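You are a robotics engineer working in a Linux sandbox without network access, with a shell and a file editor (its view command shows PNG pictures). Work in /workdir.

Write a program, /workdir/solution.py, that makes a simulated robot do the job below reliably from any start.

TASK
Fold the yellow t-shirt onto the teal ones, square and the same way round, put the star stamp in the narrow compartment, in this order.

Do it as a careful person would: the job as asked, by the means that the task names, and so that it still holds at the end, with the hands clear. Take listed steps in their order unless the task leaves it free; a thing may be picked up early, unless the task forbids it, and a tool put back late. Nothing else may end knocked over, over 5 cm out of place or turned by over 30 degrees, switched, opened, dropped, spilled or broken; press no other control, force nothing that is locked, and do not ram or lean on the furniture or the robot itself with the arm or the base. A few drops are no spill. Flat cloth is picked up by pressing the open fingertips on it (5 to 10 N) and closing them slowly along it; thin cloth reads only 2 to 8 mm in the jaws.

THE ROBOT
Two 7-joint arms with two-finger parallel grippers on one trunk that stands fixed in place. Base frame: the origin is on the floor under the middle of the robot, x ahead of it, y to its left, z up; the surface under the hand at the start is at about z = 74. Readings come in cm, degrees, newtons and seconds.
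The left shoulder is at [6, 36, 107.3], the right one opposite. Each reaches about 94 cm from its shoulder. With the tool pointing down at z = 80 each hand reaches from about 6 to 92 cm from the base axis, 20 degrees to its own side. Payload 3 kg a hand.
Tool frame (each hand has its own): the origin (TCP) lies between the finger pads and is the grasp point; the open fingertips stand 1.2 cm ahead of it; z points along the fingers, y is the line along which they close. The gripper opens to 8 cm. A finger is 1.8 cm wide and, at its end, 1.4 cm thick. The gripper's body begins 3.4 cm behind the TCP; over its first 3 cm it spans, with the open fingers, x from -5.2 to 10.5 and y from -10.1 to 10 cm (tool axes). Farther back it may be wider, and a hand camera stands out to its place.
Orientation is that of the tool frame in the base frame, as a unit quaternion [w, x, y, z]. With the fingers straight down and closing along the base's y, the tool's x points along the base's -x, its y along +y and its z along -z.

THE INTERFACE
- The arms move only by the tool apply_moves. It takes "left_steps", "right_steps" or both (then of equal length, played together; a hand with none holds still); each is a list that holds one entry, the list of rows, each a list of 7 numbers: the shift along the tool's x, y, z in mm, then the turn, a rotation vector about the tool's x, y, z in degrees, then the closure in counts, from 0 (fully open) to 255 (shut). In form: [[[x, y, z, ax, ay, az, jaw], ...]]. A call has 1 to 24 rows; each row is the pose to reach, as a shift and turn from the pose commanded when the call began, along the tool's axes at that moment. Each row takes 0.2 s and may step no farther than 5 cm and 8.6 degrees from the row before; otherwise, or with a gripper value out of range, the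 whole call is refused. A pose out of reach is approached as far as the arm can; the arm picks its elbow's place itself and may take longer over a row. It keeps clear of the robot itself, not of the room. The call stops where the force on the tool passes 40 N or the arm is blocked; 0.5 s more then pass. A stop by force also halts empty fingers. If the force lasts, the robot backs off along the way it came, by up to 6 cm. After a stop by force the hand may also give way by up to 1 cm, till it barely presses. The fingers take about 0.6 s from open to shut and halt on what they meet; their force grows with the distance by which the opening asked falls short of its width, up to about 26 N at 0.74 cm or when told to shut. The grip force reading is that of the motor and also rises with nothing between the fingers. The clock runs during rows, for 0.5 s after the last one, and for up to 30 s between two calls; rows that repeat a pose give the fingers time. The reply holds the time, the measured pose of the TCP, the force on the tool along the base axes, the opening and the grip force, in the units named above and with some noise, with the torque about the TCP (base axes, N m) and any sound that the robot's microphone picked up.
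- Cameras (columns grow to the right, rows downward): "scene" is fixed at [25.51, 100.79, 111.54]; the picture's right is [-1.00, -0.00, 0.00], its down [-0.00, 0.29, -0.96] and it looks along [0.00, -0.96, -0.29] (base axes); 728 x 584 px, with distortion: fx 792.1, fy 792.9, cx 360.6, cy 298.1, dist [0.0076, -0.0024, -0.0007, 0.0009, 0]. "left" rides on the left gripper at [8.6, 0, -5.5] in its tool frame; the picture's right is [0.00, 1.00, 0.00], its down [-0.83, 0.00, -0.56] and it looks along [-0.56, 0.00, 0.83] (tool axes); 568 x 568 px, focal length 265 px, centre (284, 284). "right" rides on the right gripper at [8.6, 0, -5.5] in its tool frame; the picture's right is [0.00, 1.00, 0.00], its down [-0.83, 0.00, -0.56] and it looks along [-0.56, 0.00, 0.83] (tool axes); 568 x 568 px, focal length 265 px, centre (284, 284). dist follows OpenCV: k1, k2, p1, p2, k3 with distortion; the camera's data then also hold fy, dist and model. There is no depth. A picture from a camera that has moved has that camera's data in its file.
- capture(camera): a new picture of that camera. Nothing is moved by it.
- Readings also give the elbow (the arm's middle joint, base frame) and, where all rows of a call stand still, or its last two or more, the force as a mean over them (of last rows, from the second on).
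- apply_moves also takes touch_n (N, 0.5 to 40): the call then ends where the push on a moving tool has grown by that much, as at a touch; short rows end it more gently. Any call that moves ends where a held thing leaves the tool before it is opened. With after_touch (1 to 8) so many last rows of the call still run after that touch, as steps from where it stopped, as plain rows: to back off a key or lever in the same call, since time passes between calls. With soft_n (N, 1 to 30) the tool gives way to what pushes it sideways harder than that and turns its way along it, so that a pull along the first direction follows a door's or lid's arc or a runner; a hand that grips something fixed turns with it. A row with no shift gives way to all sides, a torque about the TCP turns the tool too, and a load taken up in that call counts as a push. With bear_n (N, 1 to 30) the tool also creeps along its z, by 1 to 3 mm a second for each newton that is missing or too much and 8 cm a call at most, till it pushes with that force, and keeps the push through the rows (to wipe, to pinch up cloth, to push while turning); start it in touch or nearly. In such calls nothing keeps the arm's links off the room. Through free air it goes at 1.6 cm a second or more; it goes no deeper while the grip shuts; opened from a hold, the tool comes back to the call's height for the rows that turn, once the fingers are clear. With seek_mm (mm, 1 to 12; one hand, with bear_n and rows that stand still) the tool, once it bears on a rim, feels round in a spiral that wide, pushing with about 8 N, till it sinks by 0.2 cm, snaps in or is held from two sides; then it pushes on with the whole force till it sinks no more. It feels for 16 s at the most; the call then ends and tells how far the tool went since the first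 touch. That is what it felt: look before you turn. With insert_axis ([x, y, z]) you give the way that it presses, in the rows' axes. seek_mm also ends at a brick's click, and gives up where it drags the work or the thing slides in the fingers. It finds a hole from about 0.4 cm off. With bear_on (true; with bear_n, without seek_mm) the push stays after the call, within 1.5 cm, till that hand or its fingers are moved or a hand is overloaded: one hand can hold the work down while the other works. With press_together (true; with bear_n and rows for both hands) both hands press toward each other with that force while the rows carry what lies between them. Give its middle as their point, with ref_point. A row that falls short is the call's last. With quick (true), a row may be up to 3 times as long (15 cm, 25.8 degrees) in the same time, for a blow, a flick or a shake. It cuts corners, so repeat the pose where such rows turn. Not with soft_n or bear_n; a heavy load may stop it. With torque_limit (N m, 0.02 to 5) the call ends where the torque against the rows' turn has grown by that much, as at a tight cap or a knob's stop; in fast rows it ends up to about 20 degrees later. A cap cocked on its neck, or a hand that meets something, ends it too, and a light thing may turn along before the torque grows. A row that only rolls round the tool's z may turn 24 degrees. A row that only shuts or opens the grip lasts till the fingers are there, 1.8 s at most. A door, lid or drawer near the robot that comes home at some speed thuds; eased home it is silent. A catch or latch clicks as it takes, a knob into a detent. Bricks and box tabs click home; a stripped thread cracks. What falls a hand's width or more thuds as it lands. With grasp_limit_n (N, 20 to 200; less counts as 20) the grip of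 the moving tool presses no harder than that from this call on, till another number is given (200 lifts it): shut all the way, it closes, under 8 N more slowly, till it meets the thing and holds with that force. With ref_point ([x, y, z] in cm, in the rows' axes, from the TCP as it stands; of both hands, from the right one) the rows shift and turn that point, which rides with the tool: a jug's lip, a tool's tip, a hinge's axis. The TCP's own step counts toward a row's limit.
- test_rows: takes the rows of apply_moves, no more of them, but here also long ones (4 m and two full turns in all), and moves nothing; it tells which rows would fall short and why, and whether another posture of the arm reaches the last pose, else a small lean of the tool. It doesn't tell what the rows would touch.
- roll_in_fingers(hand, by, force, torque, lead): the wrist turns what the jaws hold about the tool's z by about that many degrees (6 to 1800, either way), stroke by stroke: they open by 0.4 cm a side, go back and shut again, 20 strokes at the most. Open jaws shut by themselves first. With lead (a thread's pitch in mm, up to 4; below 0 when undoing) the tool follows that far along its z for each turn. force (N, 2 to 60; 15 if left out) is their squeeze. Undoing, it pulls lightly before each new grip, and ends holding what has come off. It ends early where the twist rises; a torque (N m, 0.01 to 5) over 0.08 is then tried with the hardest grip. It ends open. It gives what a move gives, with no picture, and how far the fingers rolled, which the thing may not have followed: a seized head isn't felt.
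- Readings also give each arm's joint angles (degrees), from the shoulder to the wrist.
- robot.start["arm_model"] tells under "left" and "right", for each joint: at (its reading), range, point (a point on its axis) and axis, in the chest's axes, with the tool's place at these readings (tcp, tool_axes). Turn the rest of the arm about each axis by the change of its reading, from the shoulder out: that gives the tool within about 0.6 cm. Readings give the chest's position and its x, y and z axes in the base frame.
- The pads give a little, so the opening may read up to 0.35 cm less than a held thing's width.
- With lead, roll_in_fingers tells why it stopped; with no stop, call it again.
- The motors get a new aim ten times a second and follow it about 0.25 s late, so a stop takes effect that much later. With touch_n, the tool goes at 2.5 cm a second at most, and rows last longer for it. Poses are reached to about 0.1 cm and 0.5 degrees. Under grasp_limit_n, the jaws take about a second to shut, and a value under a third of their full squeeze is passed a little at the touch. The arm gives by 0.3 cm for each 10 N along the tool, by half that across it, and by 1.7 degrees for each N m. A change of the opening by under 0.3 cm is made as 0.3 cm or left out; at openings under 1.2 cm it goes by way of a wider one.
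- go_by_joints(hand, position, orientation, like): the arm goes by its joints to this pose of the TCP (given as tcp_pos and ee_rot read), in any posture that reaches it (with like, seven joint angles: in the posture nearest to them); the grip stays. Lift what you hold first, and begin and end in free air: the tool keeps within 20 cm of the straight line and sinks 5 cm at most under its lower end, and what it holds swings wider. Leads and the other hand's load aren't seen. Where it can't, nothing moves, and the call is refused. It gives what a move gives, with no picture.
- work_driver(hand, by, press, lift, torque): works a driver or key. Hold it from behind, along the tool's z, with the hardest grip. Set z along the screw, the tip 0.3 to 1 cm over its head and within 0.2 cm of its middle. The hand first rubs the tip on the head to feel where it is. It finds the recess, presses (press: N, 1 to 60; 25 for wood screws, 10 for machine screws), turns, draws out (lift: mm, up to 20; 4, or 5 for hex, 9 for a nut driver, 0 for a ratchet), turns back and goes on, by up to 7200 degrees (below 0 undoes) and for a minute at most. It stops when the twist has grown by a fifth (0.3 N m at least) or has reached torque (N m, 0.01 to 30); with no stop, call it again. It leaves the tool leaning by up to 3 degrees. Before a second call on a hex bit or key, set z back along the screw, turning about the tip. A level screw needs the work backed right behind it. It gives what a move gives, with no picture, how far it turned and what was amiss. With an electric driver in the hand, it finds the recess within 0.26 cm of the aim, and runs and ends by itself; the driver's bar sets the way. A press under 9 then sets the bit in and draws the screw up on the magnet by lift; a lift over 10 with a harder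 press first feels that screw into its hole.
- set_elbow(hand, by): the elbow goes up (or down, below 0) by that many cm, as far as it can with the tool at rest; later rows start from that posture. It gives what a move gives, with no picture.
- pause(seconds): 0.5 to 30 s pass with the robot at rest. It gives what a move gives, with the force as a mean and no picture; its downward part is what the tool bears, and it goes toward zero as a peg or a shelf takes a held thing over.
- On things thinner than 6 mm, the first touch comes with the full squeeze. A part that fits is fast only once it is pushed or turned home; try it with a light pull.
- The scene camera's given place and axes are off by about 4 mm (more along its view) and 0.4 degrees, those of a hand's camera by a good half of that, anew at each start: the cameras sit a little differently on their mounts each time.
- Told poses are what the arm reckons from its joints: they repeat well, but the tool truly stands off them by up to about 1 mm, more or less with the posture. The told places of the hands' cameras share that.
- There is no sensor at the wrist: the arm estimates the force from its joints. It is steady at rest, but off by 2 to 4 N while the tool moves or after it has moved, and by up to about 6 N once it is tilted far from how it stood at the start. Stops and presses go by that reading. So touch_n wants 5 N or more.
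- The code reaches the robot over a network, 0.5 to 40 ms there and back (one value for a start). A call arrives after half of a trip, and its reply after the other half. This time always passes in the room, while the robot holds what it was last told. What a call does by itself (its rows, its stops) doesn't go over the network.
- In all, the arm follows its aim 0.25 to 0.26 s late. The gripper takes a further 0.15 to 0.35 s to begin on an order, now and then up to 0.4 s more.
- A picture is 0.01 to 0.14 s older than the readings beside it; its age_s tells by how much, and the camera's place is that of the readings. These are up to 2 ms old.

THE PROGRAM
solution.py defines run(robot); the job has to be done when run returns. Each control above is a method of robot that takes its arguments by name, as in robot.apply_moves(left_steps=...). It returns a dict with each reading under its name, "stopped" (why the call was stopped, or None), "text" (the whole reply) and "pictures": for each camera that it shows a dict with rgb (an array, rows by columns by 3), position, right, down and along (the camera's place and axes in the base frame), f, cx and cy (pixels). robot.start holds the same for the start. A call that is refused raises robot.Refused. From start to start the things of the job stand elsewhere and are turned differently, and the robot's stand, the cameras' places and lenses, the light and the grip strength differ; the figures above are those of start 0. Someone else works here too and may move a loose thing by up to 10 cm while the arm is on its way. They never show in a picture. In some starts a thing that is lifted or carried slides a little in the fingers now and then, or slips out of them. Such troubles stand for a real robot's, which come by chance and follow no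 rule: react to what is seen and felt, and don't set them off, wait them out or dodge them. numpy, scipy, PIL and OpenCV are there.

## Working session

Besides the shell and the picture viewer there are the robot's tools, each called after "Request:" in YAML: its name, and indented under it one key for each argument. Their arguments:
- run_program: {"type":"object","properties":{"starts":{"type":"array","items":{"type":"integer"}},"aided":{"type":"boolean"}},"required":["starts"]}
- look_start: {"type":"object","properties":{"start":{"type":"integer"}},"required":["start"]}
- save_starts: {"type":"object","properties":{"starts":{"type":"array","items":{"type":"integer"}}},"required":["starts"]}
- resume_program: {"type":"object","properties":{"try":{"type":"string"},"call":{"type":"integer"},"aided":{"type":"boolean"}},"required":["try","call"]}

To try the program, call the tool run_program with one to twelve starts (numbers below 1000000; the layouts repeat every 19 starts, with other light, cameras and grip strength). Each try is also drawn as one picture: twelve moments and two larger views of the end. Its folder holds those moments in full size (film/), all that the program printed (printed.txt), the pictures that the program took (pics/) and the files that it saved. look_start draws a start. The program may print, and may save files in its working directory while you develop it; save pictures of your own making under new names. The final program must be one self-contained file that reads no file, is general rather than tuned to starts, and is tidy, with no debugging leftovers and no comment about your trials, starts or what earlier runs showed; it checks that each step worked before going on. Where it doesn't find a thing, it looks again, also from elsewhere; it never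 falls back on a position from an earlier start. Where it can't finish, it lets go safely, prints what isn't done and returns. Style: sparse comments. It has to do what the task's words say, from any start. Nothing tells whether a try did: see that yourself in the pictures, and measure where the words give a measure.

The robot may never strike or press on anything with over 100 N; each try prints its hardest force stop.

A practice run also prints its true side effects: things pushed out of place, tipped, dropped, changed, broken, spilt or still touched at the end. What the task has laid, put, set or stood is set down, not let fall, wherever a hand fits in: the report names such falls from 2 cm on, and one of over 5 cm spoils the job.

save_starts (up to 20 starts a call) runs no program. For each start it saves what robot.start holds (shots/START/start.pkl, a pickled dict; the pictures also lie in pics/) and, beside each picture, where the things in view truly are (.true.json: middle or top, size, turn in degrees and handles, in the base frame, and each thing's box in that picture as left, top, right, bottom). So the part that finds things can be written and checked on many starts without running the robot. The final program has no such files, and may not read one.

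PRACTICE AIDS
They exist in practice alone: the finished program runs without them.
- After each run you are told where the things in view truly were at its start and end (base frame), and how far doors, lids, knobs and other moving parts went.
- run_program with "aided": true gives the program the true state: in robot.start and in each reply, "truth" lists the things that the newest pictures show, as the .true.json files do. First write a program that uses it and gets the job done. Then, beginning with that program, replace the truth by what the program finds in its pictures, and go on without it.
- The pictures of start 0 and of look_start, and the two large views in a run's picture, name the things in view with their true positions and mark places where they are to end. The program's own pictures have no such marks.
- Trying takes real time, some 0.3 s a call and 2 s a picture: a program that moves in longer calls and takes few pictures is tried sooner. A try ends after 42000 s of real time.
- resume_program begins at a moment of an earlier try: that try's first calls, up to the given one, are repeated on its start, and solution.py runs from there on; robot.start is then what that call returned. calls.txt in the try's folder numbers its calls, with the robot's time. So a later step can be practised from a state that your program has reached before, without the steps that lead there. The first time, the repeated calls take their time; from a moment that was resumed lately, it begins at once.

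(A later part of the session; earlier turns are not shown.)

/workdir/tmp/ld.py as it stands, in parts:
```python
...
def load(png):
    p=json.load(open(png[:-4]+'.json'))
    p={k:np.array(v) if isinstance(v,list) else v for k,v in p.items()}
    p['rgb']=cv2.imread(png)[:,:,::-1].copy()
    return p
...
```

```bash
cd /workdir && cat src/base.py src/see.py
```

```text
"""Spread and fold the yellow t-shirt, lay it on the teal pile, then put the stamp in the narrow compartment."""
import math
from collections import namedtuple

import cv2
import numpy as np
from scipy import ndimage, optimize
from scipy.spatial.transform import Rotation as Rot

HANDS = ("left", "right")
OTHER = {"left": "right", "right": "left"}
SIDE = {"left": 1.0, "right": -1.0}
UP = np.array([0.0, 0.0, 1.0])
TOOL_LENGTH, WRIST_OFFSET, ARM_SPAN = 20.7, 8.8, 69.8
TIP = 1.4
HAND_BOX = np.array([[x, y, z] for x in (-5.2, 10.5) for y in (-10.1, 10.1) for z in (-3.4, -9.0)])

# yaw: where the hand's camera looks, in degrees; tilt: how far and which way the fingers lean from straight down
Pose = namedtuple("Pose", "p yaw tilt gap", defaults=(None,) * 4)


class Trouble(Exception):
    """A step did not work and has to be tried anew."""


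def unit(v):
    v = np.asarray(v, float)
    return v / (np.linalg.norm(v) + 1e-12)


def heading(deg):
    return np.array([math.cos(math.radians(deg)), math.sin(math.radians(deg))])


def bearing(v):
    return math.degrees(math.atan2(v[1], v[0]))


def wrap(deg):
    return (deg + 180.0) % 360.0 - 180.0


def left_of(v):
    return np.array([-v[1], v[0]])


def at(xy, z):
    return np.array([xy[0], xy[1], z], float)


def tool_axes(yaw, tilt):
    lean = Rot.from_rotvec([tilt[1], -tilt[0], 0.0], degrees=True)
    return (lean * Rot.from_euler("z", yaw, degrees=True)).as_matrix() @ np.diag([-1.0, 1.0, -1.0])


def angle_between(a, b):
    return math.degrees(math.acos(np.clip((np.trace(a.T @ b) - 1) / 2, -1, 1)))


class Arms:
    """Moves both hands through poses given in the base frame."""

    def __init__(self, robot):
        self.robot = robot
        self.state = dict(robot.start)
        chest = np.array(robot.start["chest position"], float)
        self.shoulder = {h: chest + robot.start["arm_model"][h]["point"][0] for h in HANDS}
        self.aim_gap = {h: self.gap(h) for h in HANDS}
        self.turn = {h: 0.0 for h in HANDS}

    def note(self, reply):
        self.state.update(reply)
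        return reply

    def pos(self, h):
        return np.array(self.state[h + "_tcp_pos"], float)

    def axes(self, h):
        w, x, y, z = self.state[h + "_ee_rot"]
        return Rot.from_quat([x, y, z, w]).as_matrix()

    def gap(self, h):
        return self.state[h + "_finger_gap"]

    def pose(self, h):
        axes = self.axes(h)
        tilt = unit(axes[:2, 2]) * math.degrees(math.acos(np.clip(-axes[2, 2], -1, 1)))
        flat = axes.T @ tool_axes(0.0, tilt)
        yaw = math.degrees(math.atan2(flat[1, 0], flat[0, 0]))
        return Pose(self.pos(h), self.turn[h] + wrap(yaw - self.turn[h]), tilt, self.aim_gap[h])

    def azimuth(self, h, p):
        return bearing(np.asarray(p)[:2] - self.shoulder[h][:2])

    def reaches(self, h, p, tilt):
        size = np.linalg.norm(tilt)
        z = at(unit(tilt) * math.sin(math.radians(size)), -math.cos(math.radians(size)))
        v = p - TOOL_LENGTH * z - self.shoulder[h]
        along = v @ z
        return math.hypot(along, np.linalg.norm(v - along * z) - WRIST_OFFSET) <= ARM_SPAN

    def lean_to_reach(self, h, p, tilt):
        out = heading(self.azimuth(h, p))
        for extra in np.arange(0.0, 62.0, 0.5):
            if self.reaches(h, p, tilt + extra * out):
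                break
        return tilt + extra * out

    def wrist_allows(self, h, p, yaw):
        return -195 <= SIDE[h] * (yaw - self.azimuth(h, p)) <= 108

    def move(self, step=4.6, hold=0, ease=False, **kw):
        """Go through each hand's poses (fields left out stay as they are); other arguments go to apply_moves."""
        ways = {h: kw.pop(h) for h in HANDS if h in kw}
        ways = {h: w if isinstance(w, list) else [w] for h, w in ways.items()}
        legs = max(len(w) for w in ways.values())
        dense = {h: self._trace(h, w + [Pose()] * (legs - len(w))) for h, w in ways.items()}
        cost = np.max([[max(np.linalg.norm(b[0].p - a[0].p) / step, angle_between(a[1], b[1]) / 7.0, 1e-4)
                        for a, b in zip(d, d[1:])] for d in dense.values()], axis=0)
        run = np.r_[0.0, np.cumsum(cost)]
        if ease:
            pace = np.clip(np.sqrt(np.minimum(run + 0.25, run[-1] - run + 0.08)[1:] / 2.5), 0.1, 1.0)
            run = np.r_[0.0, np.cumsum(cost / pace)]
        stops = [0, len(cost)] if ease else range(0, len(cost) + 1, len(cost) // legs)
        marks = []
        for a, b in zip(stops, stops[1:]):
            n = max(1, math.ceil(run[b] - run[a] - 0.02))
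            marks += list(np.interp(np.linspace(run[a], run[b], n + 1)[1:], run, np.arange(len(run))))
        marks += marks[-1:] * hold
        rows = {h: [self._between(d, m) for m in marks] for h, d in dense.items()}
        size = math.ceil(len(marks) / math.ceil(len(marks) / 24))
        for i in range(0, len(marks), size):
            stopped = self._play({h: r[i:i + size] for h, r in rows.items()}, kw)
            if stopped:
                log(self, "STOP " + stopped[:110], False)  #DBG
                return stopped
        return None

    def go(self, **kw):
        stopped = self.move(**kw)
        if stopped:
            raise Trouble(stopped)

    def _trace(self, h, way):
        a = self.pose(h)
        poses = [a]
        for goal in way:
            b = Pose(*(old if new is None else np.asarray(new, float) for old, new in zip(a, goal)))
            for k in np.linspace(0, 1, 21)[1:]:
                p, yaw, tilt, gap = (u + (v - u) * k for u, v in zip(a, b))
                poses.append(Pose(p, yaw, self.lean_to_reach(h, p, tilt), gap))
            a = b
        return [(q, tool_axes(q.yaw, q.tilt)) for q in poses]

    @staticmethod
    def _between(dense, mark):
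        i = min(int(mark), len(dense) - 2)
        return Pose(*(u + (v - u) * (mark - i) for u, v in zip(dense[i][0], dense[i + 1][0])))

    def _play(self, rows, options):
        steps = {}
        for h, poses in rows.items():
            p0, back = self.pos(h), self.axes(h).T
            steps[h + "_steps"] = [[[*(back @ (q.p - p0) * 10).tolist(),
                                     *Rot.from_matrix(back @ tool_axes(q.yaw, q.tilt)).as_rotvec(degrees=True).tolist(),
                                     round(255 * (1 - float(np.clip(q.gap, 0, 8)) / 8))] for q in poses]]
        reply = self.note(self.robot.apply_moves(**steps, **options))
        for h, poses in rows.items():
            self.turn[h] = float(poses[len(poses) // 2].yaw)
            self.turn[h] = self.pose(h).yaw
            self.aim_gap[h] = float(poses[-1].gap)
        return reply["stopped"]

    def wait(self, seconds):
        self.note(self.robot.pause(seconds=seconds))

    def picture(self, camera):
        pic = self.note(self.robot.capture(camera=camera))["pictures"][camera]
        return {k: np.asarray(v) for k, v in pic.items()}


CELL = 0.2
MAP_X, MAP_Y = (12.0, 112.0), (-88.0, 80.0)


def project(pic, points):
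    d = np.asarray(points, float) - pic["position"]
    z = np.maximum(d @ pic["along"], 1e-3)
    return np.stack([pic["cx"] + pic["f"] * (d @ pic["right"]) / z, pic["cy"] + pic["f"] * (d @ pic["down"]) / z], -1)


def ray(pic, uv):
    uv = np.asarray(uv, float)
    return (pic["along"] + (uv[..., :1] - pic["cx"]) / pic["f"] * pic["right"]
            + (uv[..., 1:] - pic["cy"]) / pic["f"] * pic["down"])


def on_plane(pic, uv, z):
    d = ray(pic, uv)
    return pic["position"] + d * (z - pic["position"][2]) / d[..., 2:]


def sample(image, uv, outside=0):
    """Values of a one-channel image at (column, row) places."""
    uv = np.asarray(uv, float)
    return ndimage.map_coordinates(image, [uv[..., 1], uv[..., 0]], order=1, cval=outside)


def chroma(rgb, blur=0.8):
    """Log ratios red/green and green/blue, which shadows hardly change."""
    im = np.log(cv2.GaussianBlur(rgb.astype(np.float32), (0, 0), blur) + 6)
    return im[..., 0] - im[..., 1], im[..., 1] - im[..., 2]


def yellowness(rgb):
    rg, gb = chroma(rgb)
    return gb - 1.5 * np.maximum(rg, 0.08)


def unhidden(pic):
    """The part of a hand camera's picture that the open hand leaves free."""
    h, w = pic["rgb"].shape[:2]
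    free = np.array([[0, 0], [1, 0], [1, .76], [.79, .6], [.65, .6], [.65, .76], [.73, .83],
                     [.27, .83], [.35, .76], [.35, .6], [.21, .6], [0, .76]]) * [w, h]
    return cv2.fillPoly(np.zeros((h, w), np.uint8), [free.astype(np.int32)], 1)


def disc(radius):
    return cv2.getStructuringElement(cv2.MORPH_ELLIPSE, (2 * int(round(radius)) + 1,) * 2)


def largest(mask):
    n, labels, stats, _ = cv2.connectedComponentsWithStats(mask.astype(np.uint8))
    if n < 2:
        return np.zeros(mask.shape, np.uint8)
    return (labels == 1 + np.argmax(stats[1:, cv2.CC_STAT_AREA])).astype(np.uint8)


def yellow_mask(rgb, valid):
    """The largest yellow patch, cut halfway between its own colour and that of its surroundings."""
    y = yellowness(rgb)
    valid = valid > 0
    lit = valid & (rgb.max(-1) > 25)
    if lit.sum() < 500:
        return np.zeros(y.shape, np.uint8)
    top = np.percentile(y[lit], 99.6)
    seed = largest(cv2.morphologyEx(((y > max(top - 0.2, 0.22)) & lit).astype(np.uint8), cv2.MORPH_OPEN, disc(2)))
    if seed.sum() < 150:
        return np.zeros(y.shape, np.uint8)
    inside = np.median(y[seed > 0])
    ring = (cv2.dilate(seed, disc(25)) > 0) & valid & (y < inside - 0.2)
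    outside = np.median(y[ring]) if ring.sum() > 50 else inside - 0.4
    mask = ((y > outside + 0.45 * (inside - outside)) & valid).astype(np.uint8)
    mask = cv2.morphologyEx(cv2.morphologyEx(mask, cv2.MORPH_CLOSE, disc(2)), cv2.MORPH_OPEN, disc(1))
    return ndimage.binary_fill_holes(largest(mask)).astype(np.uint8)


def to_map(xy):
    xy = np.asarray(xy, float)
    return np.stack([(MAP_Y[1] - xy[..., 1]) / CELL, (MAP_X[1] - xy[..., 0]) / CELL], -1)


def from_map(uv):
    uv = np.asarray(uv, float)
    return np.stack([MAP_X[1] - uv[..., 1] * CELL, MAP_Y[1] - uv[..., 0] * CELL], -1)


def plan_view(pic, z):
    """The picture as seen from straight above on the level z (up is away from the robot), and where it is known."""
    cols, rows = np.meshgrid(np.arange(round((MAP_Y[1] - MAP_Y[0]) / CELL)), np.arange(round((MAP_X[1] - MAP_X[0]) / CELL)))
    xy = from_map(np.stack([cols, rows], -1))
    uv = project(pic, np.dstack([xy, np.full(cols.shape, z)])).astype(np.float32)
    return (cv2.remap(pic["rgb"], uv[..., 0], uv[..., 1], cv2.INTER_LINEAR, borderMode=cv2.BORDER_REPLICATE),
            cv2.remap(unhidden(pic), uv[..., 0], uv[..., 1], cv2.INTER_NEAREST))


def outline(mask, spacing=0.25):
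    """Evenly spaced points round the mask, anticlockwise, in the base frame."""
    contour = max(cv2.findContours(mask, cv2.RETR_EXTERNAL, cv2.CHAIN_APPROX_NONE)[0], key=len)[:, 0]
    points = ndimage.gaussian_filter1d(from_map(contour), 1.2, axis=0, mode="wrap")
    if np.sum(points[:, 0] * np.roll(points[:, 1], -1) - points[:, 1] * np.roll(points[:, 0], -1)) < 0:
        points = points[::-1]
    points = np.vstack([points, points[:1]])
    run = np.r_[0, np.cumsum(np.linalg.norm(np.diff(points, axis=0), axis=1))]
    even = np.arange(0, run[-1], spacing)
    return np.stack([np.interp(even, run, points[:, k]) for k in (0, 1)], -1)


Corner = namedtuple("Corner", "p inward angle")


def corners(points, arm=10, blunt=135):
    """The outward corners of an outline."""
    back, ahead = np.roll(points, arm, 0) - points, np.roll(points, -arm, 0) - points
    angle = np.degrees(np.arctan2(ahead[:, 0] * back[:, 1] - ahead[:, 1] * back[:, 0], np.sum(ahead * back, 1))) % 360
    sharp = (angle == ndimage.minimum_filter1d(angle, arm + 1, mode="wrap")) & (angle < blunt)
    return [Corner(points[i], unit(unit(back[i]) + unit(ahead[i])), angle[i]) for i in np.flatnonzero(sharp)]


class Cloth:
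    """The yellow shirt as one picture shows it, lying on the level z."""

    def __init__(self, pic, z):
        self.pic = pic
        self.rgb, self.known = plan_view(pic, z)
        self.mask = yellow_mask(self.rgb, self.known)
        self.area = self.mask.sum() * CELL ** 2
        self.found = self.area > 60
        if self.found:
            self.edge = outline(self.mask)
            self.centre = from_map(np.argwhere(self.mask).mean(0)[::-1])
            self.corners = corners(self.edge)
            self.whole = (cv2.dilate(self.mask, disc(2)) > self.known).sum() < 30
            self.depth = (cv2.distanceTransform(self.mask, cv2.DIST_L2, 5)
                          - cv2.distanceTransform(1 - self.mask, cv2.DIST_L2, 5)) * CELL

    def inside(self, xy):
        """How far points lie inside the outline (below 0: outside)."""
        return sample(self.depth, to_map(np.atleast_2d(xy)), -20.0)


def table_limits(pic, z):
    """x of the table's near edge and y of its right edge, where the wood ends; None for one that is not in view."""
    rgb, known = plan_view(pic, z)
    rg, gb = chroma(rgb, 1.5)
    warm = np.where((known > 0) & (cv2.dilate(yellow_mask(rgb, known), disc(5)) == 0), rg + gb, np.nan)

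    def end_of_wood(strip):
        profile = np.array([np.nanmedian(line) if np.isfinite(line).sum() > 30 else np.nan for line in strip])
        drop = np.nan_to_num(np.array([profile[i - 12:i - 2].mean() - profile[i + 2:i + 12].mean()
                                       for i in range(12, len(profile) - 12)]))
        i = int(np.argmax(drop))
        steep = np.nan_to_num(profile[i + 4:i + 19] - profile[i + 6:i + 21])
        return i + 5 + int(np.argmax(steep)) if drop[i] > 0.12 else None

    (c0, r0), (c1, r1) = to_map([[55, -10], [14, -50]]).astype(int)
    row = end_of_wood(warm[r0:r1, c0:c1])
    near = None if row is None else float(from_map([0, r0 + row])[0])
    (c0, r0), (c1, r1) = to_map([[90, -45], [42, -87]]).astype(int)
    col = end_of_wood(warm[r0:r1, c0:c1].T)
    return near, None if col is None else float(from_map([c0 + col, 0])[1])


def lowest_point(pics, top):
    """The lowest tip of the shirt that hangs from `top`, carved out of its silhouettes."""
    span = np.arange(-15, 15.1, 0.4)
    heights = np.arange(top[2] - 62, top[2] - 6, 0.4)
    grid = np.stack(np.meshgrid(top[0] + span, top[1] + span, heights, indexing="ij"), -1)
    miss, seen = np.zeros(grid.shape[:3]), np.zeros(grid.shape[:3])
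    for pic in pics:
        free = unhidden(pic)
        mask = yellow_mask(pic["rgb"], np.ones_like(free))
        if not mask.any():
            continue
        uv = project(pic, grid)
        visible = sample(np.maximum(free, mask).astype(np.float32), uv) > 0.5
        away = sample(cv2.distanceTransform(1 - mask, cv2.DIST_L2, 5), uv) * ((grid - pic["position"]) @ pic["along"]) / pic["f"]
        miss = np.maximum(miss, np.where(visible, away, 0))
        seen += visible
    solid = largest_volume((miss < 0.2) & (seen >= 2))
    if solid is None:
        return None
    floor = np.flatnonzero(solid.any((0, 1)))[0]
    slab = solid[:, :, floor:floor + 4]
    labels, _ = ndimage.label(slab, np.ones((3, 3, 3)))
    tip = np.bincount(labels[:, :, 0][slab[:, :, 0]]).argmax()
    return at(grid[:, :, floor:floor + 4][labels == tip].mean(0), heights[floor])


def largest_volume(solid):
    labels, n = ndimage.label(solid, np.ones((3, 3, 3)))
    return labels == 1 + np.bincount(labels[solid])[1:].argmax() if n else None
```

```bash
cd /workdir && cat src/act.py src/dbg.py tmp/e4.py tmp/ld.py tmp/tile.py
```

```text
class Bench(Arms):
    """The hands at the table: looking, pinching, hanging and laying cloth."""

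    def __init__(self, robot):
        super().__init__(robot)
        self.table = 74.0
        self.near, self.wall, self.tray_side = 40.0, -60.0, -5.0

    @property
    def lane(self):
        """y of the middle of the free stretch between the tray and the wall."""
        return float(np.clip(self.tray_side - 29, self.wall + 37, -16))

    def parked(self, h):
        return Pose([34, 30 if h == "left" else -42, self.table + 36], 0, [0, 0], 8)

    def view_pose(self, h, target, height, back=0.0):
        """The camera this high over the table, with the target in the middle of the free part of its picture."""
        eye = np.array([min(target[0] - back, 66 - 0.3 * height), max(target[1], self.wall + 16)])
        tilt = np.array([math.degrees(math.atan2(target[0] - eye[0], height)) - 18, 0.0])
        return Pose(at(eye, self.table + height) - tool_axes(0, tilt) @ [8.6, 0, -5.5], 0, tilt, 8)

    def raised(self, h, height):
        p = self.pos(h)
        return Pose(at(p, max(p[2], self.table + height)))

    def look(self, target, height=54, level=0.4):
        """Look at the shirt with the right hand, the left one out of the way."""
        for _ in range(3):
            self.go(right=[self.raised("right", 12), self.view_pose("right", target, height)],
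                    left=[self.raised("left", 14), self.parked("left")])
            cloth = Cloth(self.picture("right"), self.table + level)
            if not cloth.found or cloth.whole:
                break
            target, height = cloth.centre, min(height + 8, 62)
        return cloth

    def clear_of_room(self, pose):
        axes = tool_axes(pose.yaw, pose.tilt)
        body = pose.p + HAND_BOX @ axes.T
        wrist = pose.p - TOOL_LENGTH * axes[:, 2]
        return min(body[:, 1].min(), wrist[1] - 8) > self.wall + 1.5 and body[:, 2].min() > pose.p[2] - 0.3

    def pinch_poses(self, h, xy, across, z=None):
        """Every pose in which this hand can close along `across` at xy with both fingertips level."""
        p = at(xy, self.table + TIP if z is None else z)
        poses = []
        for yaw in bearing(across) + np.arange(-450, 451, 180):
            way = heading(yaw) * np.sign(math.cos(math.radians(yaw - self.azimuth(h, p))))
            tilt = next((way * a for a in np.arange(0, 32.0) if self.reaches(h, p, way * a)), None)
            if tilt is not None and self.wrist_allows(h, p, yaw) and self.clear_of_room(Pose(p, yaw, tilt)):
                poses.append(Pose(p, yaw, tilt))
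        return poses

    def pinch_pose(self, h, xy, across, prefer=0.0, slack=0):
        for turn in sorted(range(-slack, slack + 1, 15), key=abs):
            poses = self.pinch_poses(h, xy, heading(bearing(across) + turn))
            if poses:
                return min(poses, key=lambda q: abs(q.yaw - prefer) + 3 * np.linalg.norm(q.tilt))
        return None

    def pinch(self, poses, width=4.0, above=2.0):
        """Press the open fingertips on the cloth and shut them."""
        self.go(**{h: [self.raised(h, 10), q._replace(p=q.p + 9 * UP, gap=width), Pose(q.p + above * UP)] for h, q in poses.items()})
        for h, q in poses.items():
            self.move(**{h: Pose(q.p - 1.2 * UP)}, touch_n=6)
            log(self, f"touch {h} z={self.pos(h)[2]:.2f} f={self.state[h + '_force'][2]}", False)  #DBG
            self.move(**{h: Pose(self.pos(h) - 0.22 * UP, gap=0)}, hold=2)
        log(self, "pinched")  #DBG
        if not all(self.holds(h) for h in poses):
            raise Trouble("the pinch caught no cloth")

    def holds(self, h):
        return self.aim_gap[h] == 0 and self.gap(h) > 0.05

    def let_go(self, hands=HANDS, width=4.0):
        hands = [h for h in hands if self.aim_gap[h] == 0]
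        if hands:
            self.move(**{h: Pose(gap=width) for h in hands}, hold=1)
            self.move(**{h: [Pose(self.pos(h) + 3 * UP), self.raised(h, 12)] for h in hands})

    def pick_heap(self, cloth):
        """Pinch the corner of the heap that is easiest to get at."""
        options = []
        for corner in cloth.corners:
            spot = corner.p + 1.3 * corner.inward
            for h in HANDS:
                pose = self.pinch_pose(h, spot, left_of(corner.inward), slack=45)
                if pose:
                    out = unit(corner.p - cloth.centre)
                    options.append((corner.angle / 60 - out @ heading(115) + (h == "left"), h, pose))
        if not options:
            raise Trouble("no corner of the shirt is in reach")
        _, h, pose = min(options, key=lambda o: o[0])
        show(self, "heap", cloth, [pose.p])  #DBG
        self.pinch({h: pose}, 3.6, 3.0)
        return h

    def hang_pose(self, h):
        return Pose([44, -24 if h == "right" else 8, self.table + 74], -45 * SIDE[h], [0, 0])

    def side_pose(self, h, target, distance, swing=0.0):
        """The hand lying nearly level, pointing at the target from its own side."""
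        yaw = -SIDE[h] * (90 + swing)
        return Pose(at(target[:2] - distance * heading(yaw), target[2]), yaw, 75 * heading(yaw), 8)

    def take_lowest(self, holder):
        """Let the shirt hang from one hand and take its lowest tip with the other; gives the length between them."""
        h = OTHER[holder]
        top = self.hang_pose(holder)
        rest = np.array(top.p) - 47 * UP
        first = self.side_pose(h, rest, 23, 42)
        self.go(**{holder: [self.raised(holder, 30), Pose(top.p - 8 * UP, top.yaw, top.tilt)],
                   h: [self.raised(h, 30), first._replace(p=first.p + [0, 8 * SIDE[h], 3], tilt=first.tilt / 2)]}, ease=True)
        self.go(**{holder: top, h: first}, hold=2)
        log(self, "hung")  #DBG
        for _ in range(3):
            if not self.holds(holder):
                raise Trouble("the shirt slipped from the hand")
            pics = [self.picture(h)]
            self.go(**{h: self.side_pose(h, rest, 22, 0)})
            pics.append(self.picture(h))
            tip = lowest_point(pics, self.pos(holder))
            if tip is None:
                raise Trouble("the hanging shirt is not in view")
            log(self, f"tip {tip.round(1)}")  #DBG
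            self.go(**{h: self.side_pose(h, tip + 3 * UP, 13, 35)})
            pics = [self.picture(h)]
            self.go(**{h: self.side_pose(h, tip + 2 * UP, 10, 0)})
            pics.append(self.picture(h))
            closer = lowest_point(pics, self.pos(holder))
            tip = tip if closer is None else closer
            log(self, f"tip {tip.round(1)}")  #DBG
            grip = self.side_pose(h, tip + 1.2 * UP, -0.6)
            if grip.p[2] < self.table + 13:
                raise Trouble("the shirt hangs too low")
            self.go(**{h: [self.side_pose(h, grip.p, 6), grip, Pose(gap=0)]}, step=3.0, hold=3)
            log(self, "took")  #DBG
            if self.holds(h):
                return np.linalg.norm(self.pos(h) - self.pos(holder))
            self.go(**{h: [Pose(gap=8), self.side_pose(h, grip.p, 14), first]})
        raise Trouble("the hanging tip was missed")

    def hold_up(self, span, height, x, yaws):
        """Both hands side by side over the free stretch."""
        return {h: Pose([x, self.lane + SIDE[h] * span / 2, self.table + height], yaws[h], [0, 0]) for h in HANDS}

    def tighten(self, most):
        """Part the hands till the cloth between them is taut; gives their distance."""
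        a, b = self.pos("left"), self.pos("right")
        half = unit(a - b) * (most - np.linalg.norm(a - b)) / 2
        stopped = self.move(left=Pose(a + half), right=Pose(b - half), touch_n=5)
        log(self, "taut")  #DBG
        return np.linalg.norm(self.pos("left") - self.pos("right")) - (1.0 if stopped else 0.0)

    def far_x(self, y):
        return self.shoulder["left"][0] + math.sqrt(88.5 ** 2 - (y - self.shoulder["left"][1]) ** 2)

    def lay(self, span, drop, end):
        """Lay the shirt that hangs from both hands on the table, drawing it toward the robot till they are at x = end."""
        yaws = {h: self.pose(h).yaw for h in HANDS}
        far = min(end + drop + 9, self.far_x(self.lane + span / 2))
        end = min(end, far - drop - 3)
        path = [(drop + 6, far), (drop - 1, far - 2), (drop - 8, far - 10), (7, end + 7), (2.3, end)]
        poses = [self.hold_up(span, z, x, yaws) for z, x in path]
        self.go(**poses[0], ease=True)
        if not all(self.holds(h) for h in HANDS):
            raise Trouble("the shirt slipped from a hand")
        self.go(**{h: [q[h] for q in poses[1:]] for h in HANDS}, step=3.5)
        log(self, "laid")  #DBG
        self.let_go()


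import time, json, pickle
T0=time.time()
LOG=[]
def tee(g):
    for t in g.state.get('truth',[]):
        if 'yellow' in t['name']: return t
def log(g,tag,full=True):
    t=tee(g)
    s=f"[{tag}] t={g.state['time_s']} c={getattr(g,'ncall',0)} r={time.time()-T0:.0f}"
    if full:
        s+=f" L={g.pos('left').round(1).tolist()} {g.gap('left')} R={g.pos('right').round(1).tolist()} {g.gap('right')}"
        if t: s+=f"\n     own={t['own_corners']} neck={t['neck']} open={t['lies_open']} top={t['top_z']}"
    open('log.txt','a').write(s.replace(', ',',')+'\n')
_note=Arms.note
def note2(self,reply):
    self.ncall=getattr(self,'ncall',0)+1
    return _note(self,reply)
Arms.note=note2
NSHOW=[0]
def show(g,tag,cloth,pts=(),lines=()):
    im=cloth.rgb[:,:,::-1].copy(); im[cloth.known==0]//=2
    if cloth.found: cv2.polylines(im,[to_map(cloth.edge).round().astype(np.int32)],True,(255,0,0),1)
    for l in lines: cv2.polylines(im,[to_map(l).round().astype(np.int32)],True,(0,160,0),1)
    for p in pts: cv2.circle(im,tuple(to_map(p[:2]).round().astype(int).tolist()),4,(0,0,255),1)
    t=tee(g)
    if t:
        for k,p in enumerate(t['own_corners']+[t['neck']]): cv2.putText(im,'01BAn'[k],tuple(to_map(p[:2]).round().astype(int).tolist()),0,0.4,(255,0,255),1)
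    NSHOW[0]+=1
    c=to_map(cloth.centre if cloth.found else [55,-30]).astype(int)
    im=cv2.getRectSubPix(im,(360,360),(float(c[0]),float(c[1])))
    cv2.imwrite(f'v{NSHOW[0]:02d}_{tag}.png',im)
    pickle.dump((cloth.pic,t),open(f'v{NSHOW[0]:02d}_{tag}.pkl','wb'))
STARTS=[[47.78, 8.33], [66.24, 21.4], [40.93, 3.42], [62.84, 13.18], [56.32, 20.18], [62.12, 16.07], [47.88, 7.9], [56.12, 10.8], [59.52, 10.36], [54.21, 27.6], [58.55, 21.29], [40.78, 5.26], [49.71, 17.29], [53.48, 10.39], [56.11, 20.16], [52.8, 9.03], [61.87, 18.37], [64.1, 13.28], [58.08, 23.79]]

def which(robot):
    return int(np.argmin(np.linalg.norm(np.array(STARTS)-robot.start['left_tcp_pos'][:2],axis=1)))



def two(g, cloth, pts, span, drop):
    pts = sorted(pts, key=lambda p: -p[1])
    line = pts[0] - pts[1]
    poses = {}
    for h, p in zip(HANDS, pts):
        c = min(cloth.corners, key=lambda c: np.linalg.norm(c.p - p))
        spot, inward = (c.p, c.inward) if np.linalg.norm(c.p - p) < 3.5 else (p, unit(cloth.centre - p))
        poses[h] = g.pinch_pose(h, spot + 2.0 * inward, line, prefer=bearing(line) - 90, slack=90)
    show(g, "two", cloth, [q.p for q in poses.values() if q])
    if not all(poses.values()): raise Trouble("unreachable")
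    g.pinch(poses, 4.0)
    d = np.linalg.norm(poses['left'].p - poses['right'].p)
    yaws = {h: poses[h].yaw - (bearing(line) - 90) for h in HANDS}
    up = g.hold_up(min(d, span) - 2, drop + 6, 60, yaws)
    g.go(**{h: [g.raised(h, 10), up[h]] for h in HANDS})
    d = g.tighten(span + 1)
    g.lay(d, drop, g.near + 3)


def run(robot):
    g = Bench(robot); s = which(robot)
    tray = [t for t in robot.start['truth'] if 'tray' in t['name']][0]
    a = math.radians(abs(tray['yaw'] + 90))
    g.tray_side = tray['centre'][1] - 11.5 * math.cos(a) - 16.5 * math.sin(a)
    try:
        cloth = g.look([52, -40], 46, 1.0)
        near, wall = table_limits(cloth.pic, g.table)
        g.near, g.wall = near or 25, wall
        log(g, f"limits {near} {wall} lane {g.lane}")
        cloth = g.look(cloth.centre, 30, 0.6)
        h = g.pick_heap(cloth)
        d = g.take_lowest(h)
        if d < 46:
            g.go(**{h: Pose(gap=8)}, hold=2)
            h = OTHER[h]
            g.go(**{OTHER[h]: Pose(g.pos(OTHER[h]) + [0, -14 * SIDE[h], -6])})
            d = g.take_lowest(h)
        up = g.hold_up(d - 6, 42, 55, {"left": -90, "right": 90})
        mid = (g.pos(OTHER[h]) + up[OTHER[h]].p) / 2
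        g.go(**{h: [Pose((g.pos(h) + up[h].p) / 2), up[h]], OTHER[h]: [Pose(mid, tilt=g.pose(OTHER[h]).tilt / 2), up[OTHER[h]]]})
        d = g.tighten(55)
        g.lay(d, 33, g.near + 2)
        cloth = g.look([g.near + 20, g.lane])
        T = tee(g); C = np.array(T['own_corners'])[:, :2]
        two(g, cloth, [C[2], C[3]], 50, 36)
        cloth = g.look([g.near + 22, g.lane])
        T = tee(g); C = np.array(T['own_corners'])[:, :2]
        two(g, cloth, [C[0], C[1]], 29, 42)
        cloth = g.look([g.near + 22, g.lane]); show(g, "end", cloth); log(g, "end")
    except Trouble as e:
        log(g, "TROUBLE " + str(e)); print("TROUBLE", e)
import sys,json,pickle,glob,os
sys.path.insert(0,'/workdir/tmp')
from tile import tile
exec(''.join(open(f'/workdir/src/{n}.py').read() for n in os.environ.get('MODS','base see').split()))
def load(png):
    p=json.load(open(png[:-4]+'.json'))
    p={k:np.array(v) if isinstance(v,list) else v for k,v in p.items()}
    p['rgb']=cv2.imread(png)[:,:,::-1].copy()
    return p
def start(s): return pickle.load(open(f'/workdir/shots/{s}/start.pkl','rb'))
def truth(s,name):
    for f in glob.glob(f'/workdir/shots/{s}/pics/*.true.json'):
        for t in json.load(open(f))['things']:
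            if name in t['name']: return t
import sys,cv2,numpy as np,os
def tile(files,out,h=400,cols=4,label=True):
    ims=[]
    for f in files:
        im=cv2.imread(f) if isinstance(f,str) else f
        im=cv2.resize(im,(int(im.shape[1]*h/im.shape[0]),h),interpolation=cv2.INTER_AREA if im.shape[0]>h else cv2.INTER_CUBIC)
        if label and isinstance(f,str): cv2.putText(im,os.path.basename(f)[:-4],(3,14),0,0.45,(0,0,255),1)
        ims.append(im)
    rows=[np.hstack(ims[i:i+cols]) for i in range(0,len(ims),cols)]
    w=max(r.shape[1] for r in rows)
    cv2.imwrite(out,np.vstack([np.pad(r,((0,0),(0,w-r.shape[1]),(0,0))) for r in rows]))
if __name__=='__main__':
    tile(sys.argv[3:],'/workdir/tmp/t.png',int(sys.argv[1]),int(sys.argv[2]))
```

```bash
cd /workdir && ls runs/005_start0 runs/005_start0/pics && cat runs/005_start0/log.txt | cut -c1-220 && python3 tmp/tile.py 480 3 runs/005_start{0,1,16}/v0[2-4]*.png
```

```text
runs/005_start0:
calls.txt
film
film.png
log.txt
pics
printed.txt
solution.py
v01_heap.pkl
v01_heap.png
v02_two.pkl
v02_two.png
v03_two.pkl
v03_two.png
v04_end.pkl
v04_end.png

runs/005_start0/pics:
000_left.json
000_left.png
000_right.json
000_right.png
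000_scene.json
000_scene.png
002_right.json
002_right.png
004_right.json
004_right.png
014_left.json
014_left.png
016_left.json
016_left.png
018_left.json
018_left.png
021_left.json
021_left.png
025_left.json
025_left.png
027_left.json
027_left.png
029_left.json
029_left.png
032_left.json
032_left.png
044_right.json
044_right.png
061_right.json
061_right.png
078_right.json
078_right.png
[limits 29.799999999999997 -69.0 lane -19.4] t=2.0 c=2 r=2 L=[34.0,30.0,109.9] 8.0 R=[58.5,-40.1,112.1] 8.0
     own=[[62.6,-53.0,74.3],[67.7,-49.4,74.2],[71.4,-55.8,74.1],[61.4,-39.3,74.2]] neck=[71.4,-46.0,74.2] open=0.22 top=80.5
[STOP stopped in row 1 (right hand): the force on the tool changed by as much as was asked; the commanded pose now l] t=9.3 c=6 r=45
[touch right z=75.92 f=2.7] t=9.3 c=6 r=45
[pinched] t=11.3 c=7 r=90 L=[34.0,30.0,110.1] 8.0 R=[61.6,-40.6,75.8] 0.17
     own=[[62.5,-53.1,74.3],[67.7,-49.4,74.2],[71.4,-55.8,74.1],[61.6,-39.8,74.1]] neck=[71.3,-46.0,74.2] open=0.22 top=80.3
[hung] t=21.2 c=10 r=221 L=[59.4,-6.8,101.1] 8.0 R=[44.0,-24.0,148.0] 0.17
     own=[[45.1,-21.3,110.5],[43.3,-28.4,95.0],[43.3,-16.2,97.9],[43.2,-24.5,146.2]] neck=[37.7,-26.1,120.6] open=0.13 top=147.0
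[tip [ 43.5 -28.4  94.8]] t=23.2 c=13 r=241 L=[44.0,-2.0,100.9] 8.0 R=[44.0,-24.0,148.0] 0.17
     own=[[45.0,-21.3,110.5],[43.1,-28.3,95.1],[43.2,-16.2,97.9],[43.3,-24.5,146.2]] neck=[37.7,-26.1,120.7] open=0.14 top=147.0
[tip [ 46.1 -24.2  94. ]] t=27.0 c=17 r=279 L=[43.4,-18.5,96.8] 8.0 R=[44.0,-24.0,148.0] 0.17
     own=[[43.0,-21.5,110.5],[45.9,-28.1,95.0],[37.3,-21.3,97.8],[43.3,-24.5,146.2]] neck=[40.4,-30.4,121.0] open=0.14 top=147.0
[took] t=30.3 c=18 r=315 L=[46.0,-24.8,95.3] 0.0 R=[44.0,-24.0,148.0] 0.17
     own=[[44.8,-22.5,110.4],[44.6,-28.1,95.0],[39.0,-21.9,97.8],[43.3,-24.5,146.2]] neck=[39.0,-29.2,120.9] open=0.11 top=147.0
[tip [ 44.2 -28.3  95.2]] t=36.1 c=22 r=359 L=[43.9,-2.1,101.0] 8.0 R=[44.1,-24.0,148.0] 0.17
     own=[[45.1,-21.7,110.4],[43.6,-28.3,95.0],[41.1,-17.5,97.5],[43.3,-24.5,146.1]] neck=[38.2,-27.6,120.7] open=0.13 top=147.0
[tip [ 45.8 -25.   94.4]] t=40.0 c=26 r=387 L=[44.3,-18.2,97.2] 8.0 R=[44.0,-24.0,148.0] 0.17
     own=[[43.3,-21.6,110.4],[45.5,-28.3,95.0],[36.1,-20.2,97.9],[43.3,-24.5,146.2]] neck=[40.3,-30.2,120.9] open=0.13 top=147.0
[took] t=43.7 c=27 r=410 L=[45.8,-25.6,95.5] 0.17 R=[44.0,-24.0,148.0] 0.17
     own=[[45.0,-22.6,110.4],[46.4,-28.2,95.2],[38.1,-22.8,97.9],[43.3,-24.5,146.2]] neck=[39.5,-29.5,120.9] open=0.12 top=147.0
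[taut] t=49.0 c=29 r=467 L=[55.0,8.0,116.1] 0.17 R=[55.0,-46.9,116.0] 0.17
     own=[[58.1,-17.1,95.2],[55.4,7.3,113.3],[53.4,-7.1,85.8],[54.6,-47.6,114.0]] neck=[54.0,-31.3,93.1] open=0.2 top=115.6
[laid] t=55.7 c=31 r=540 L=[31.6,8.1,76.5] 0.17 R=[31.7,-46.8,76.2] 0.17
     own=[[50.5,-17.4,74.9],[32.8,7.2,74.2],[59.7,-6.9,74.9],[31.7,-47.5,74.1]] neck=[52.3,-31.4,74.2] open=0.66 top=77.1
[STOP stopped in row 1 (left hand): the force on the tool changed by as much as was asked; the commanded pose now li] t=70.4 c=37 r=609
[touch left z=75.48 f=1.5] t=70.4 c=37 r=609
[STOP stopped in row 1 (right hand): the force on the tool changed by as much as was asked; the commanded pose now l] t=73.7 c=39 r=642
[touch right z=75.67 f=4.0] t=73.7 c=39 r=642
[pinched] t=74.8 c=40 r=658 L=[56.9,-7.6,75.5] 0.38 R=[33.2,-46.0,75.6] 0.35
     own=[[51.2,-18.3,74.8],[31.4,3.6,75.1],[58.0,-8.1,74.1],[33.9,-46.5,75.0]] neck=[53.1,-31.5,74.2] open=0.63 top=76.4
[STOP stopped in row 1 (right hand): the force on the tool changed by as much as was asked; the commanded pose now l] t=80.8 c=42 r=707
[taut] t=80.8 c=42 r=707 L=[60.0,5.3,115.9] 0.41 R=[60.0,-43.7,115.5] 0.35
     own=[[56.6,-32.4,86.0],[57.5,-3.1,85.6],[61.1,5.4,114.4],[61.0,-43.8,114.9]] neck=[64.8,-18.8,109.5] open=0.24 top=116.2
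[laid] t=87.5 c=44 r=749 L=[32.9,4.6,76.3] 0.38 R=[32.8,-43.4,76.4] 0.35
     own=[[58.6,-34.0,74.2],[59.9,-3.6,75.2],[34.0,4.7,74.7],[33.8,-43.4,75.8]] neck=[39.9,-19.1,75.1] open=0.68 top=76.8
[STOP stopped in row 1 (left hand): the force on the tool changed by as much as was asked; the commanded pose now li] t=100.0 c=50 r=779
[touch left z=75.52 f=2.5] t=100.0 c=50 r=779
[STOP stopped in row 1 (right hand): the force on the tool changed by as much as was asked; the commanded pose now l] t=102.8 c=52 r=797
[touch right z=75.46 f=2.6] t=102.8 c=52 r=797
[pinched] t=103.9 c=53 r=804 L=[57.4,-5.5,75.5] 0.35 R=[57.4,-33.3,75.4] 0.26
     own=[[60.0,-33.7,75.3],[58.8,-5.4,75.3],[33.3,3.3,74.2],[34.5,-44.4,75.1]] neck=[41.3,-20.3,74.6] open=0.67 top=76.5
[STOP stopped in row 1 (right hand): the force on the tool changed by as much as was asked; the commanded pose now l] t=109.1 c=55 r=831
[taut] t=109.1 c=55 r=831 L=[60.0,-4.8,121.9] 0.35 R=[60.1,-33.9,121.6] 0.26
     own=[[62.7,-33.5,121.4],[61.3,-4.7,121.7],[60.0,-2.7,89.0],[61.1,-35.5,89.6]] neck=[57.8,-20.3,82.5] open=0.17 top=122.9
[laid] t=118.0 c=57 r=880 L=[32.9,-5.4,76.3] 0.35 R=[32.8,-33.6,76.3] 0.26
     own=[[35.5,-33.2,76.1],[34.3,-5.3,76.0],[60.0,3.0,75.1],[59.4,-42.5,75.4]] neck=[67.9,-20.7,74.4] open=0.83 top=77.2
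[end] t=123.8 c=61 r=896 L=[33.9,29.9,110.0] 8.0 R=[56.6,-19.3,120.4] 7.97
     own=[[35.7,-33.0,74.9],[33.9,-4.6,77.0],[60.0,3.0,75.1],[59.1,-42.5,75.4]] neck=[67.8,-20.7,74.4] open=0.83 top=78.0
```

View /workdir/tmp/t.png

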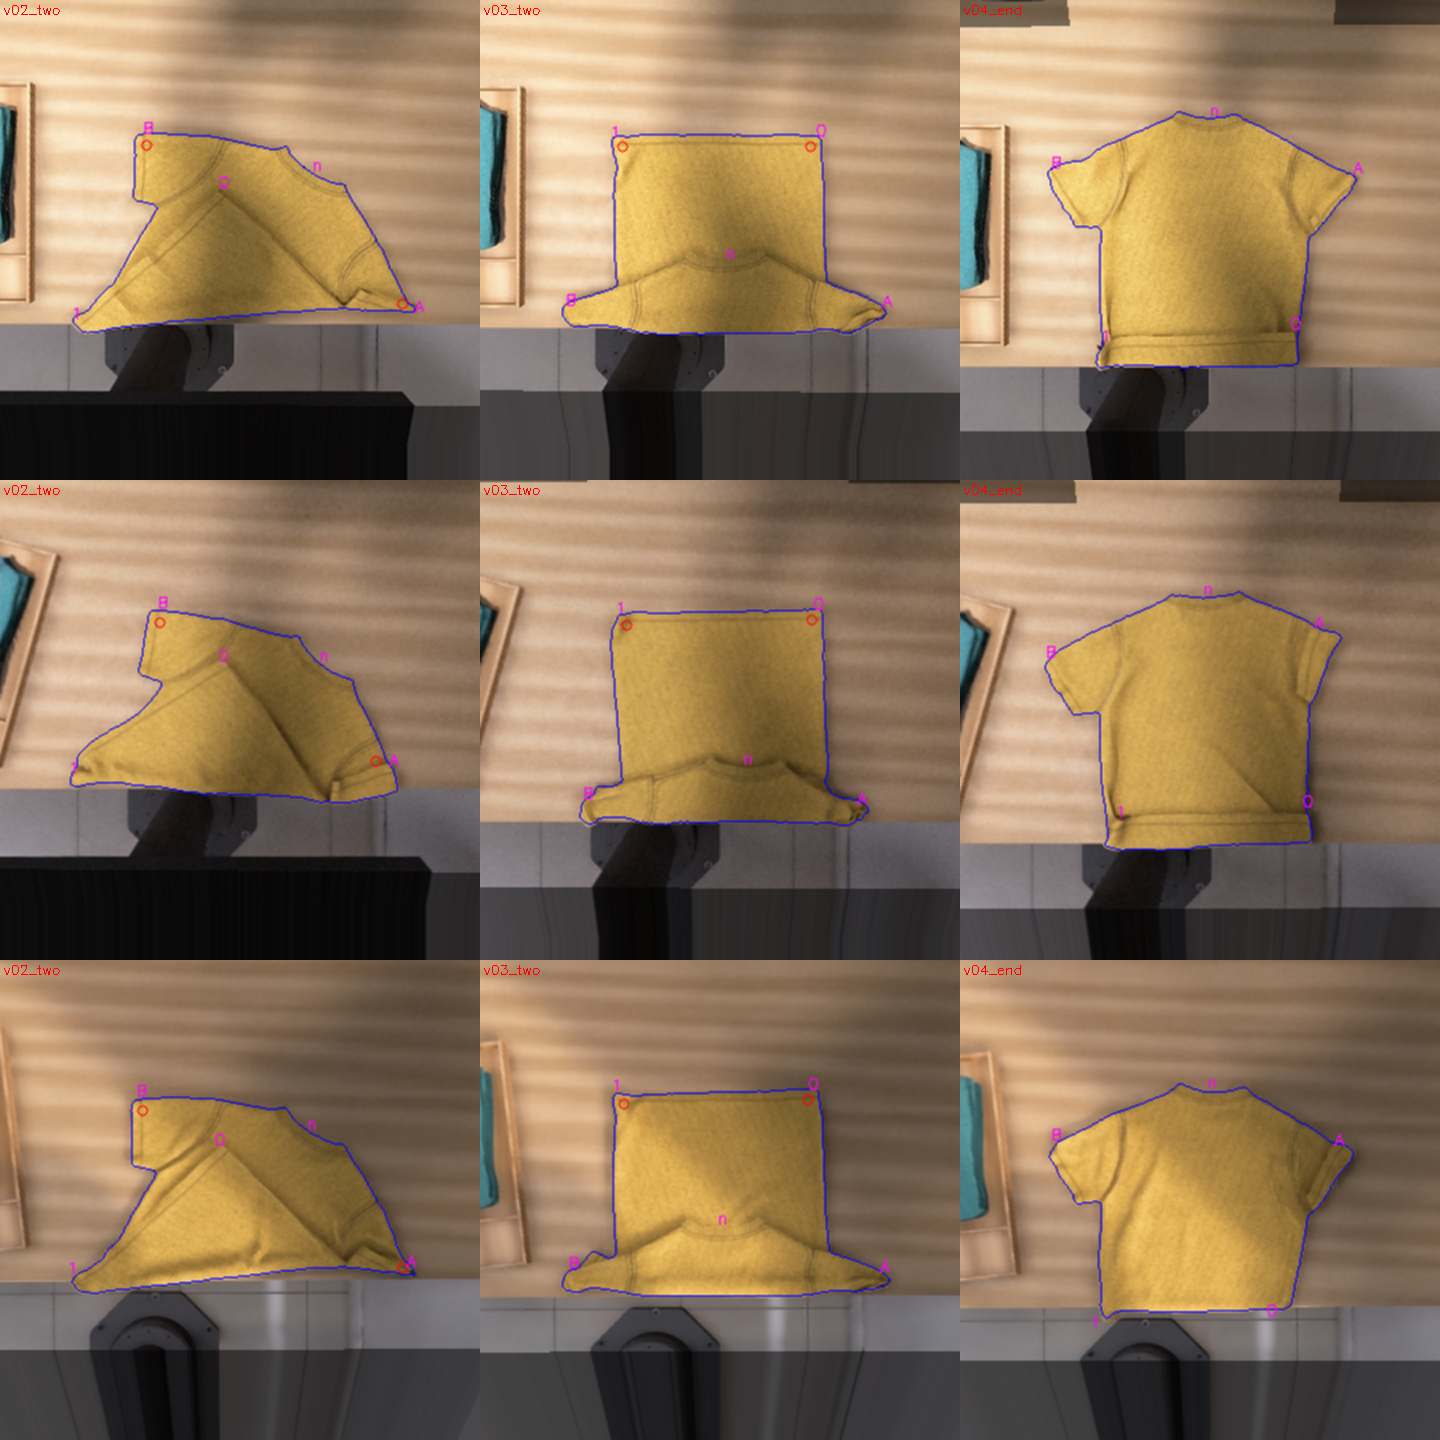

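```bash
cd /workdir && python3 tmp/tile.py 700 2 shots/0/pics/000_left.png shots/0/pics/000_right.png shots/3/pics/000_left.png shots/3/pics/000_right.png; cat shots/0/pics/000_left.true.json | python3 -c "
import json,sys
for t in json.load(sys.stdin)['things']: print(t)"; cat shots/0/pics/000_right.true.json | python3 -c "
import json,sys
for t in json.load(sys.stdin)['things']: print(t)"
```

```text
{'name': 'yellow t-shirt', 'centre': [67.3, -50.1, 76.2], 'corners': [[56.6, -53.2, 75.5], [68.9, -59.4, 75.7], [77.5, -45.5, 75.1], [60.3, -39.3, 74.5]], 'top_z': 80.5, 'own_corners': [[62.6, -53.0, 74.3], [67.7, -49.4, 74.2], [71.4, -55.8, 74.1], [61.4, -39.3, 74.2]], 'lies_open': 0.22, 'neck': [71.4, -46.0, 74.2], 'box': [0, 289, 9, 344]}
{'name': 'star stamp', 'centre': [35.4, 46.5, 77.1], 'size': [3.8, 3.8, 6.3], 'yaw': -88.0, 'tilt': 0, 'foot_top_z': [74.0, 80.3]}
{'name': 'narrow compartment', 'top': [37.0, 21.1, 74.5], 'size': [21.0, 5.8], 'yaw': -90.0}
{'name': 'folded teal t-shirt', 'centre': [52.9, 21.0, 77.6], 'size': [18.9, 22.9, 2.1], 'yaw': -90.0, 'tilt': 0, 'foot_top_z': [76.6, 78.7], 'box': [308, 128, 471, 293]}
{'name': 'folded teal t-shirt', 'centre': [53.6, 21.0, 75.5], 'size': [18.9, 22.9, 2.1], 'yaw': -91.0, 'tilt': 0, 'foot_top_z': [74.3, 76.7], 'box': [307, 130, 355, 273]}
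{'name': 'shirt tray', 'centre': [49.9, 21.1, 74.8], 'size': [23.0, 33.0, 1.6], 'yaw': -90.0, 'tilt': 0, 'foot_top_z': [74.0, 75.6], 'box': [292, 28, 533, 298]}
{'name': 'yellow t-shirt', 'centre': [67.3, -50.1, 76.2], 'corners': [[56.6, -53.2, 75.5], [68.9, -59.4, 75.7], [77.5, -45.5, 75.1], [60.3, -39.3, 74.5]], 'top_z': 80.5, 'own_corners': [[62.6, -53.0, 74.3], [67.7, -49.4, 74.2], [71.4, -55.8, 74.1], [61.4, -39.3, 74.2]], 'lies_open': 0.22, 'neck': [71.4, -46.0, 74.2], 'box': [103, 262, 237, 361]}
{'name': 'star stamp', 'centre': [35.4, 46.5, 77.1], 'size': [3.8, 3.8, 6.3], 'yaw': -88.0, 'tilt': 0, 'foot_top_z': [74.0, 80.3]}
{'name': 'narrow compartment', 'top': [37.0, 21.1, 74.5], 'size': [21.0, 5.8], 'yaw': -90.0}
{'name': 'folded teal t-shirt', 'centre': [52.9, 21.0, 77.6], 'size': [18.9, 22.9, 2.1], 'yaw': -90.0, 'tilt': 0, 'foot_top_z': [76.6, 78.7], 'box': [551, 279, 568, 306]}
{'name': 'folded teal t-shirt', 'centre': [53.6, 21.0, 75.5], 'size': [18.9, 22.9, 2.1], 'yaw': -91.0, 'tilt': 0, 'foot_top_z': [74.3, 76.7], 'box': [541, 259, 568, 305]}
{'name': 'shirt tray', 'centre': [49.9, 21.1, 74.8], 'size': [23.0, 33.0, 1.6], 'yaw': -90.0, 'tilt': 0, 'foot_top_z': [74.0, 75.6], 'box': [512, 222, 568, 316]}
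```

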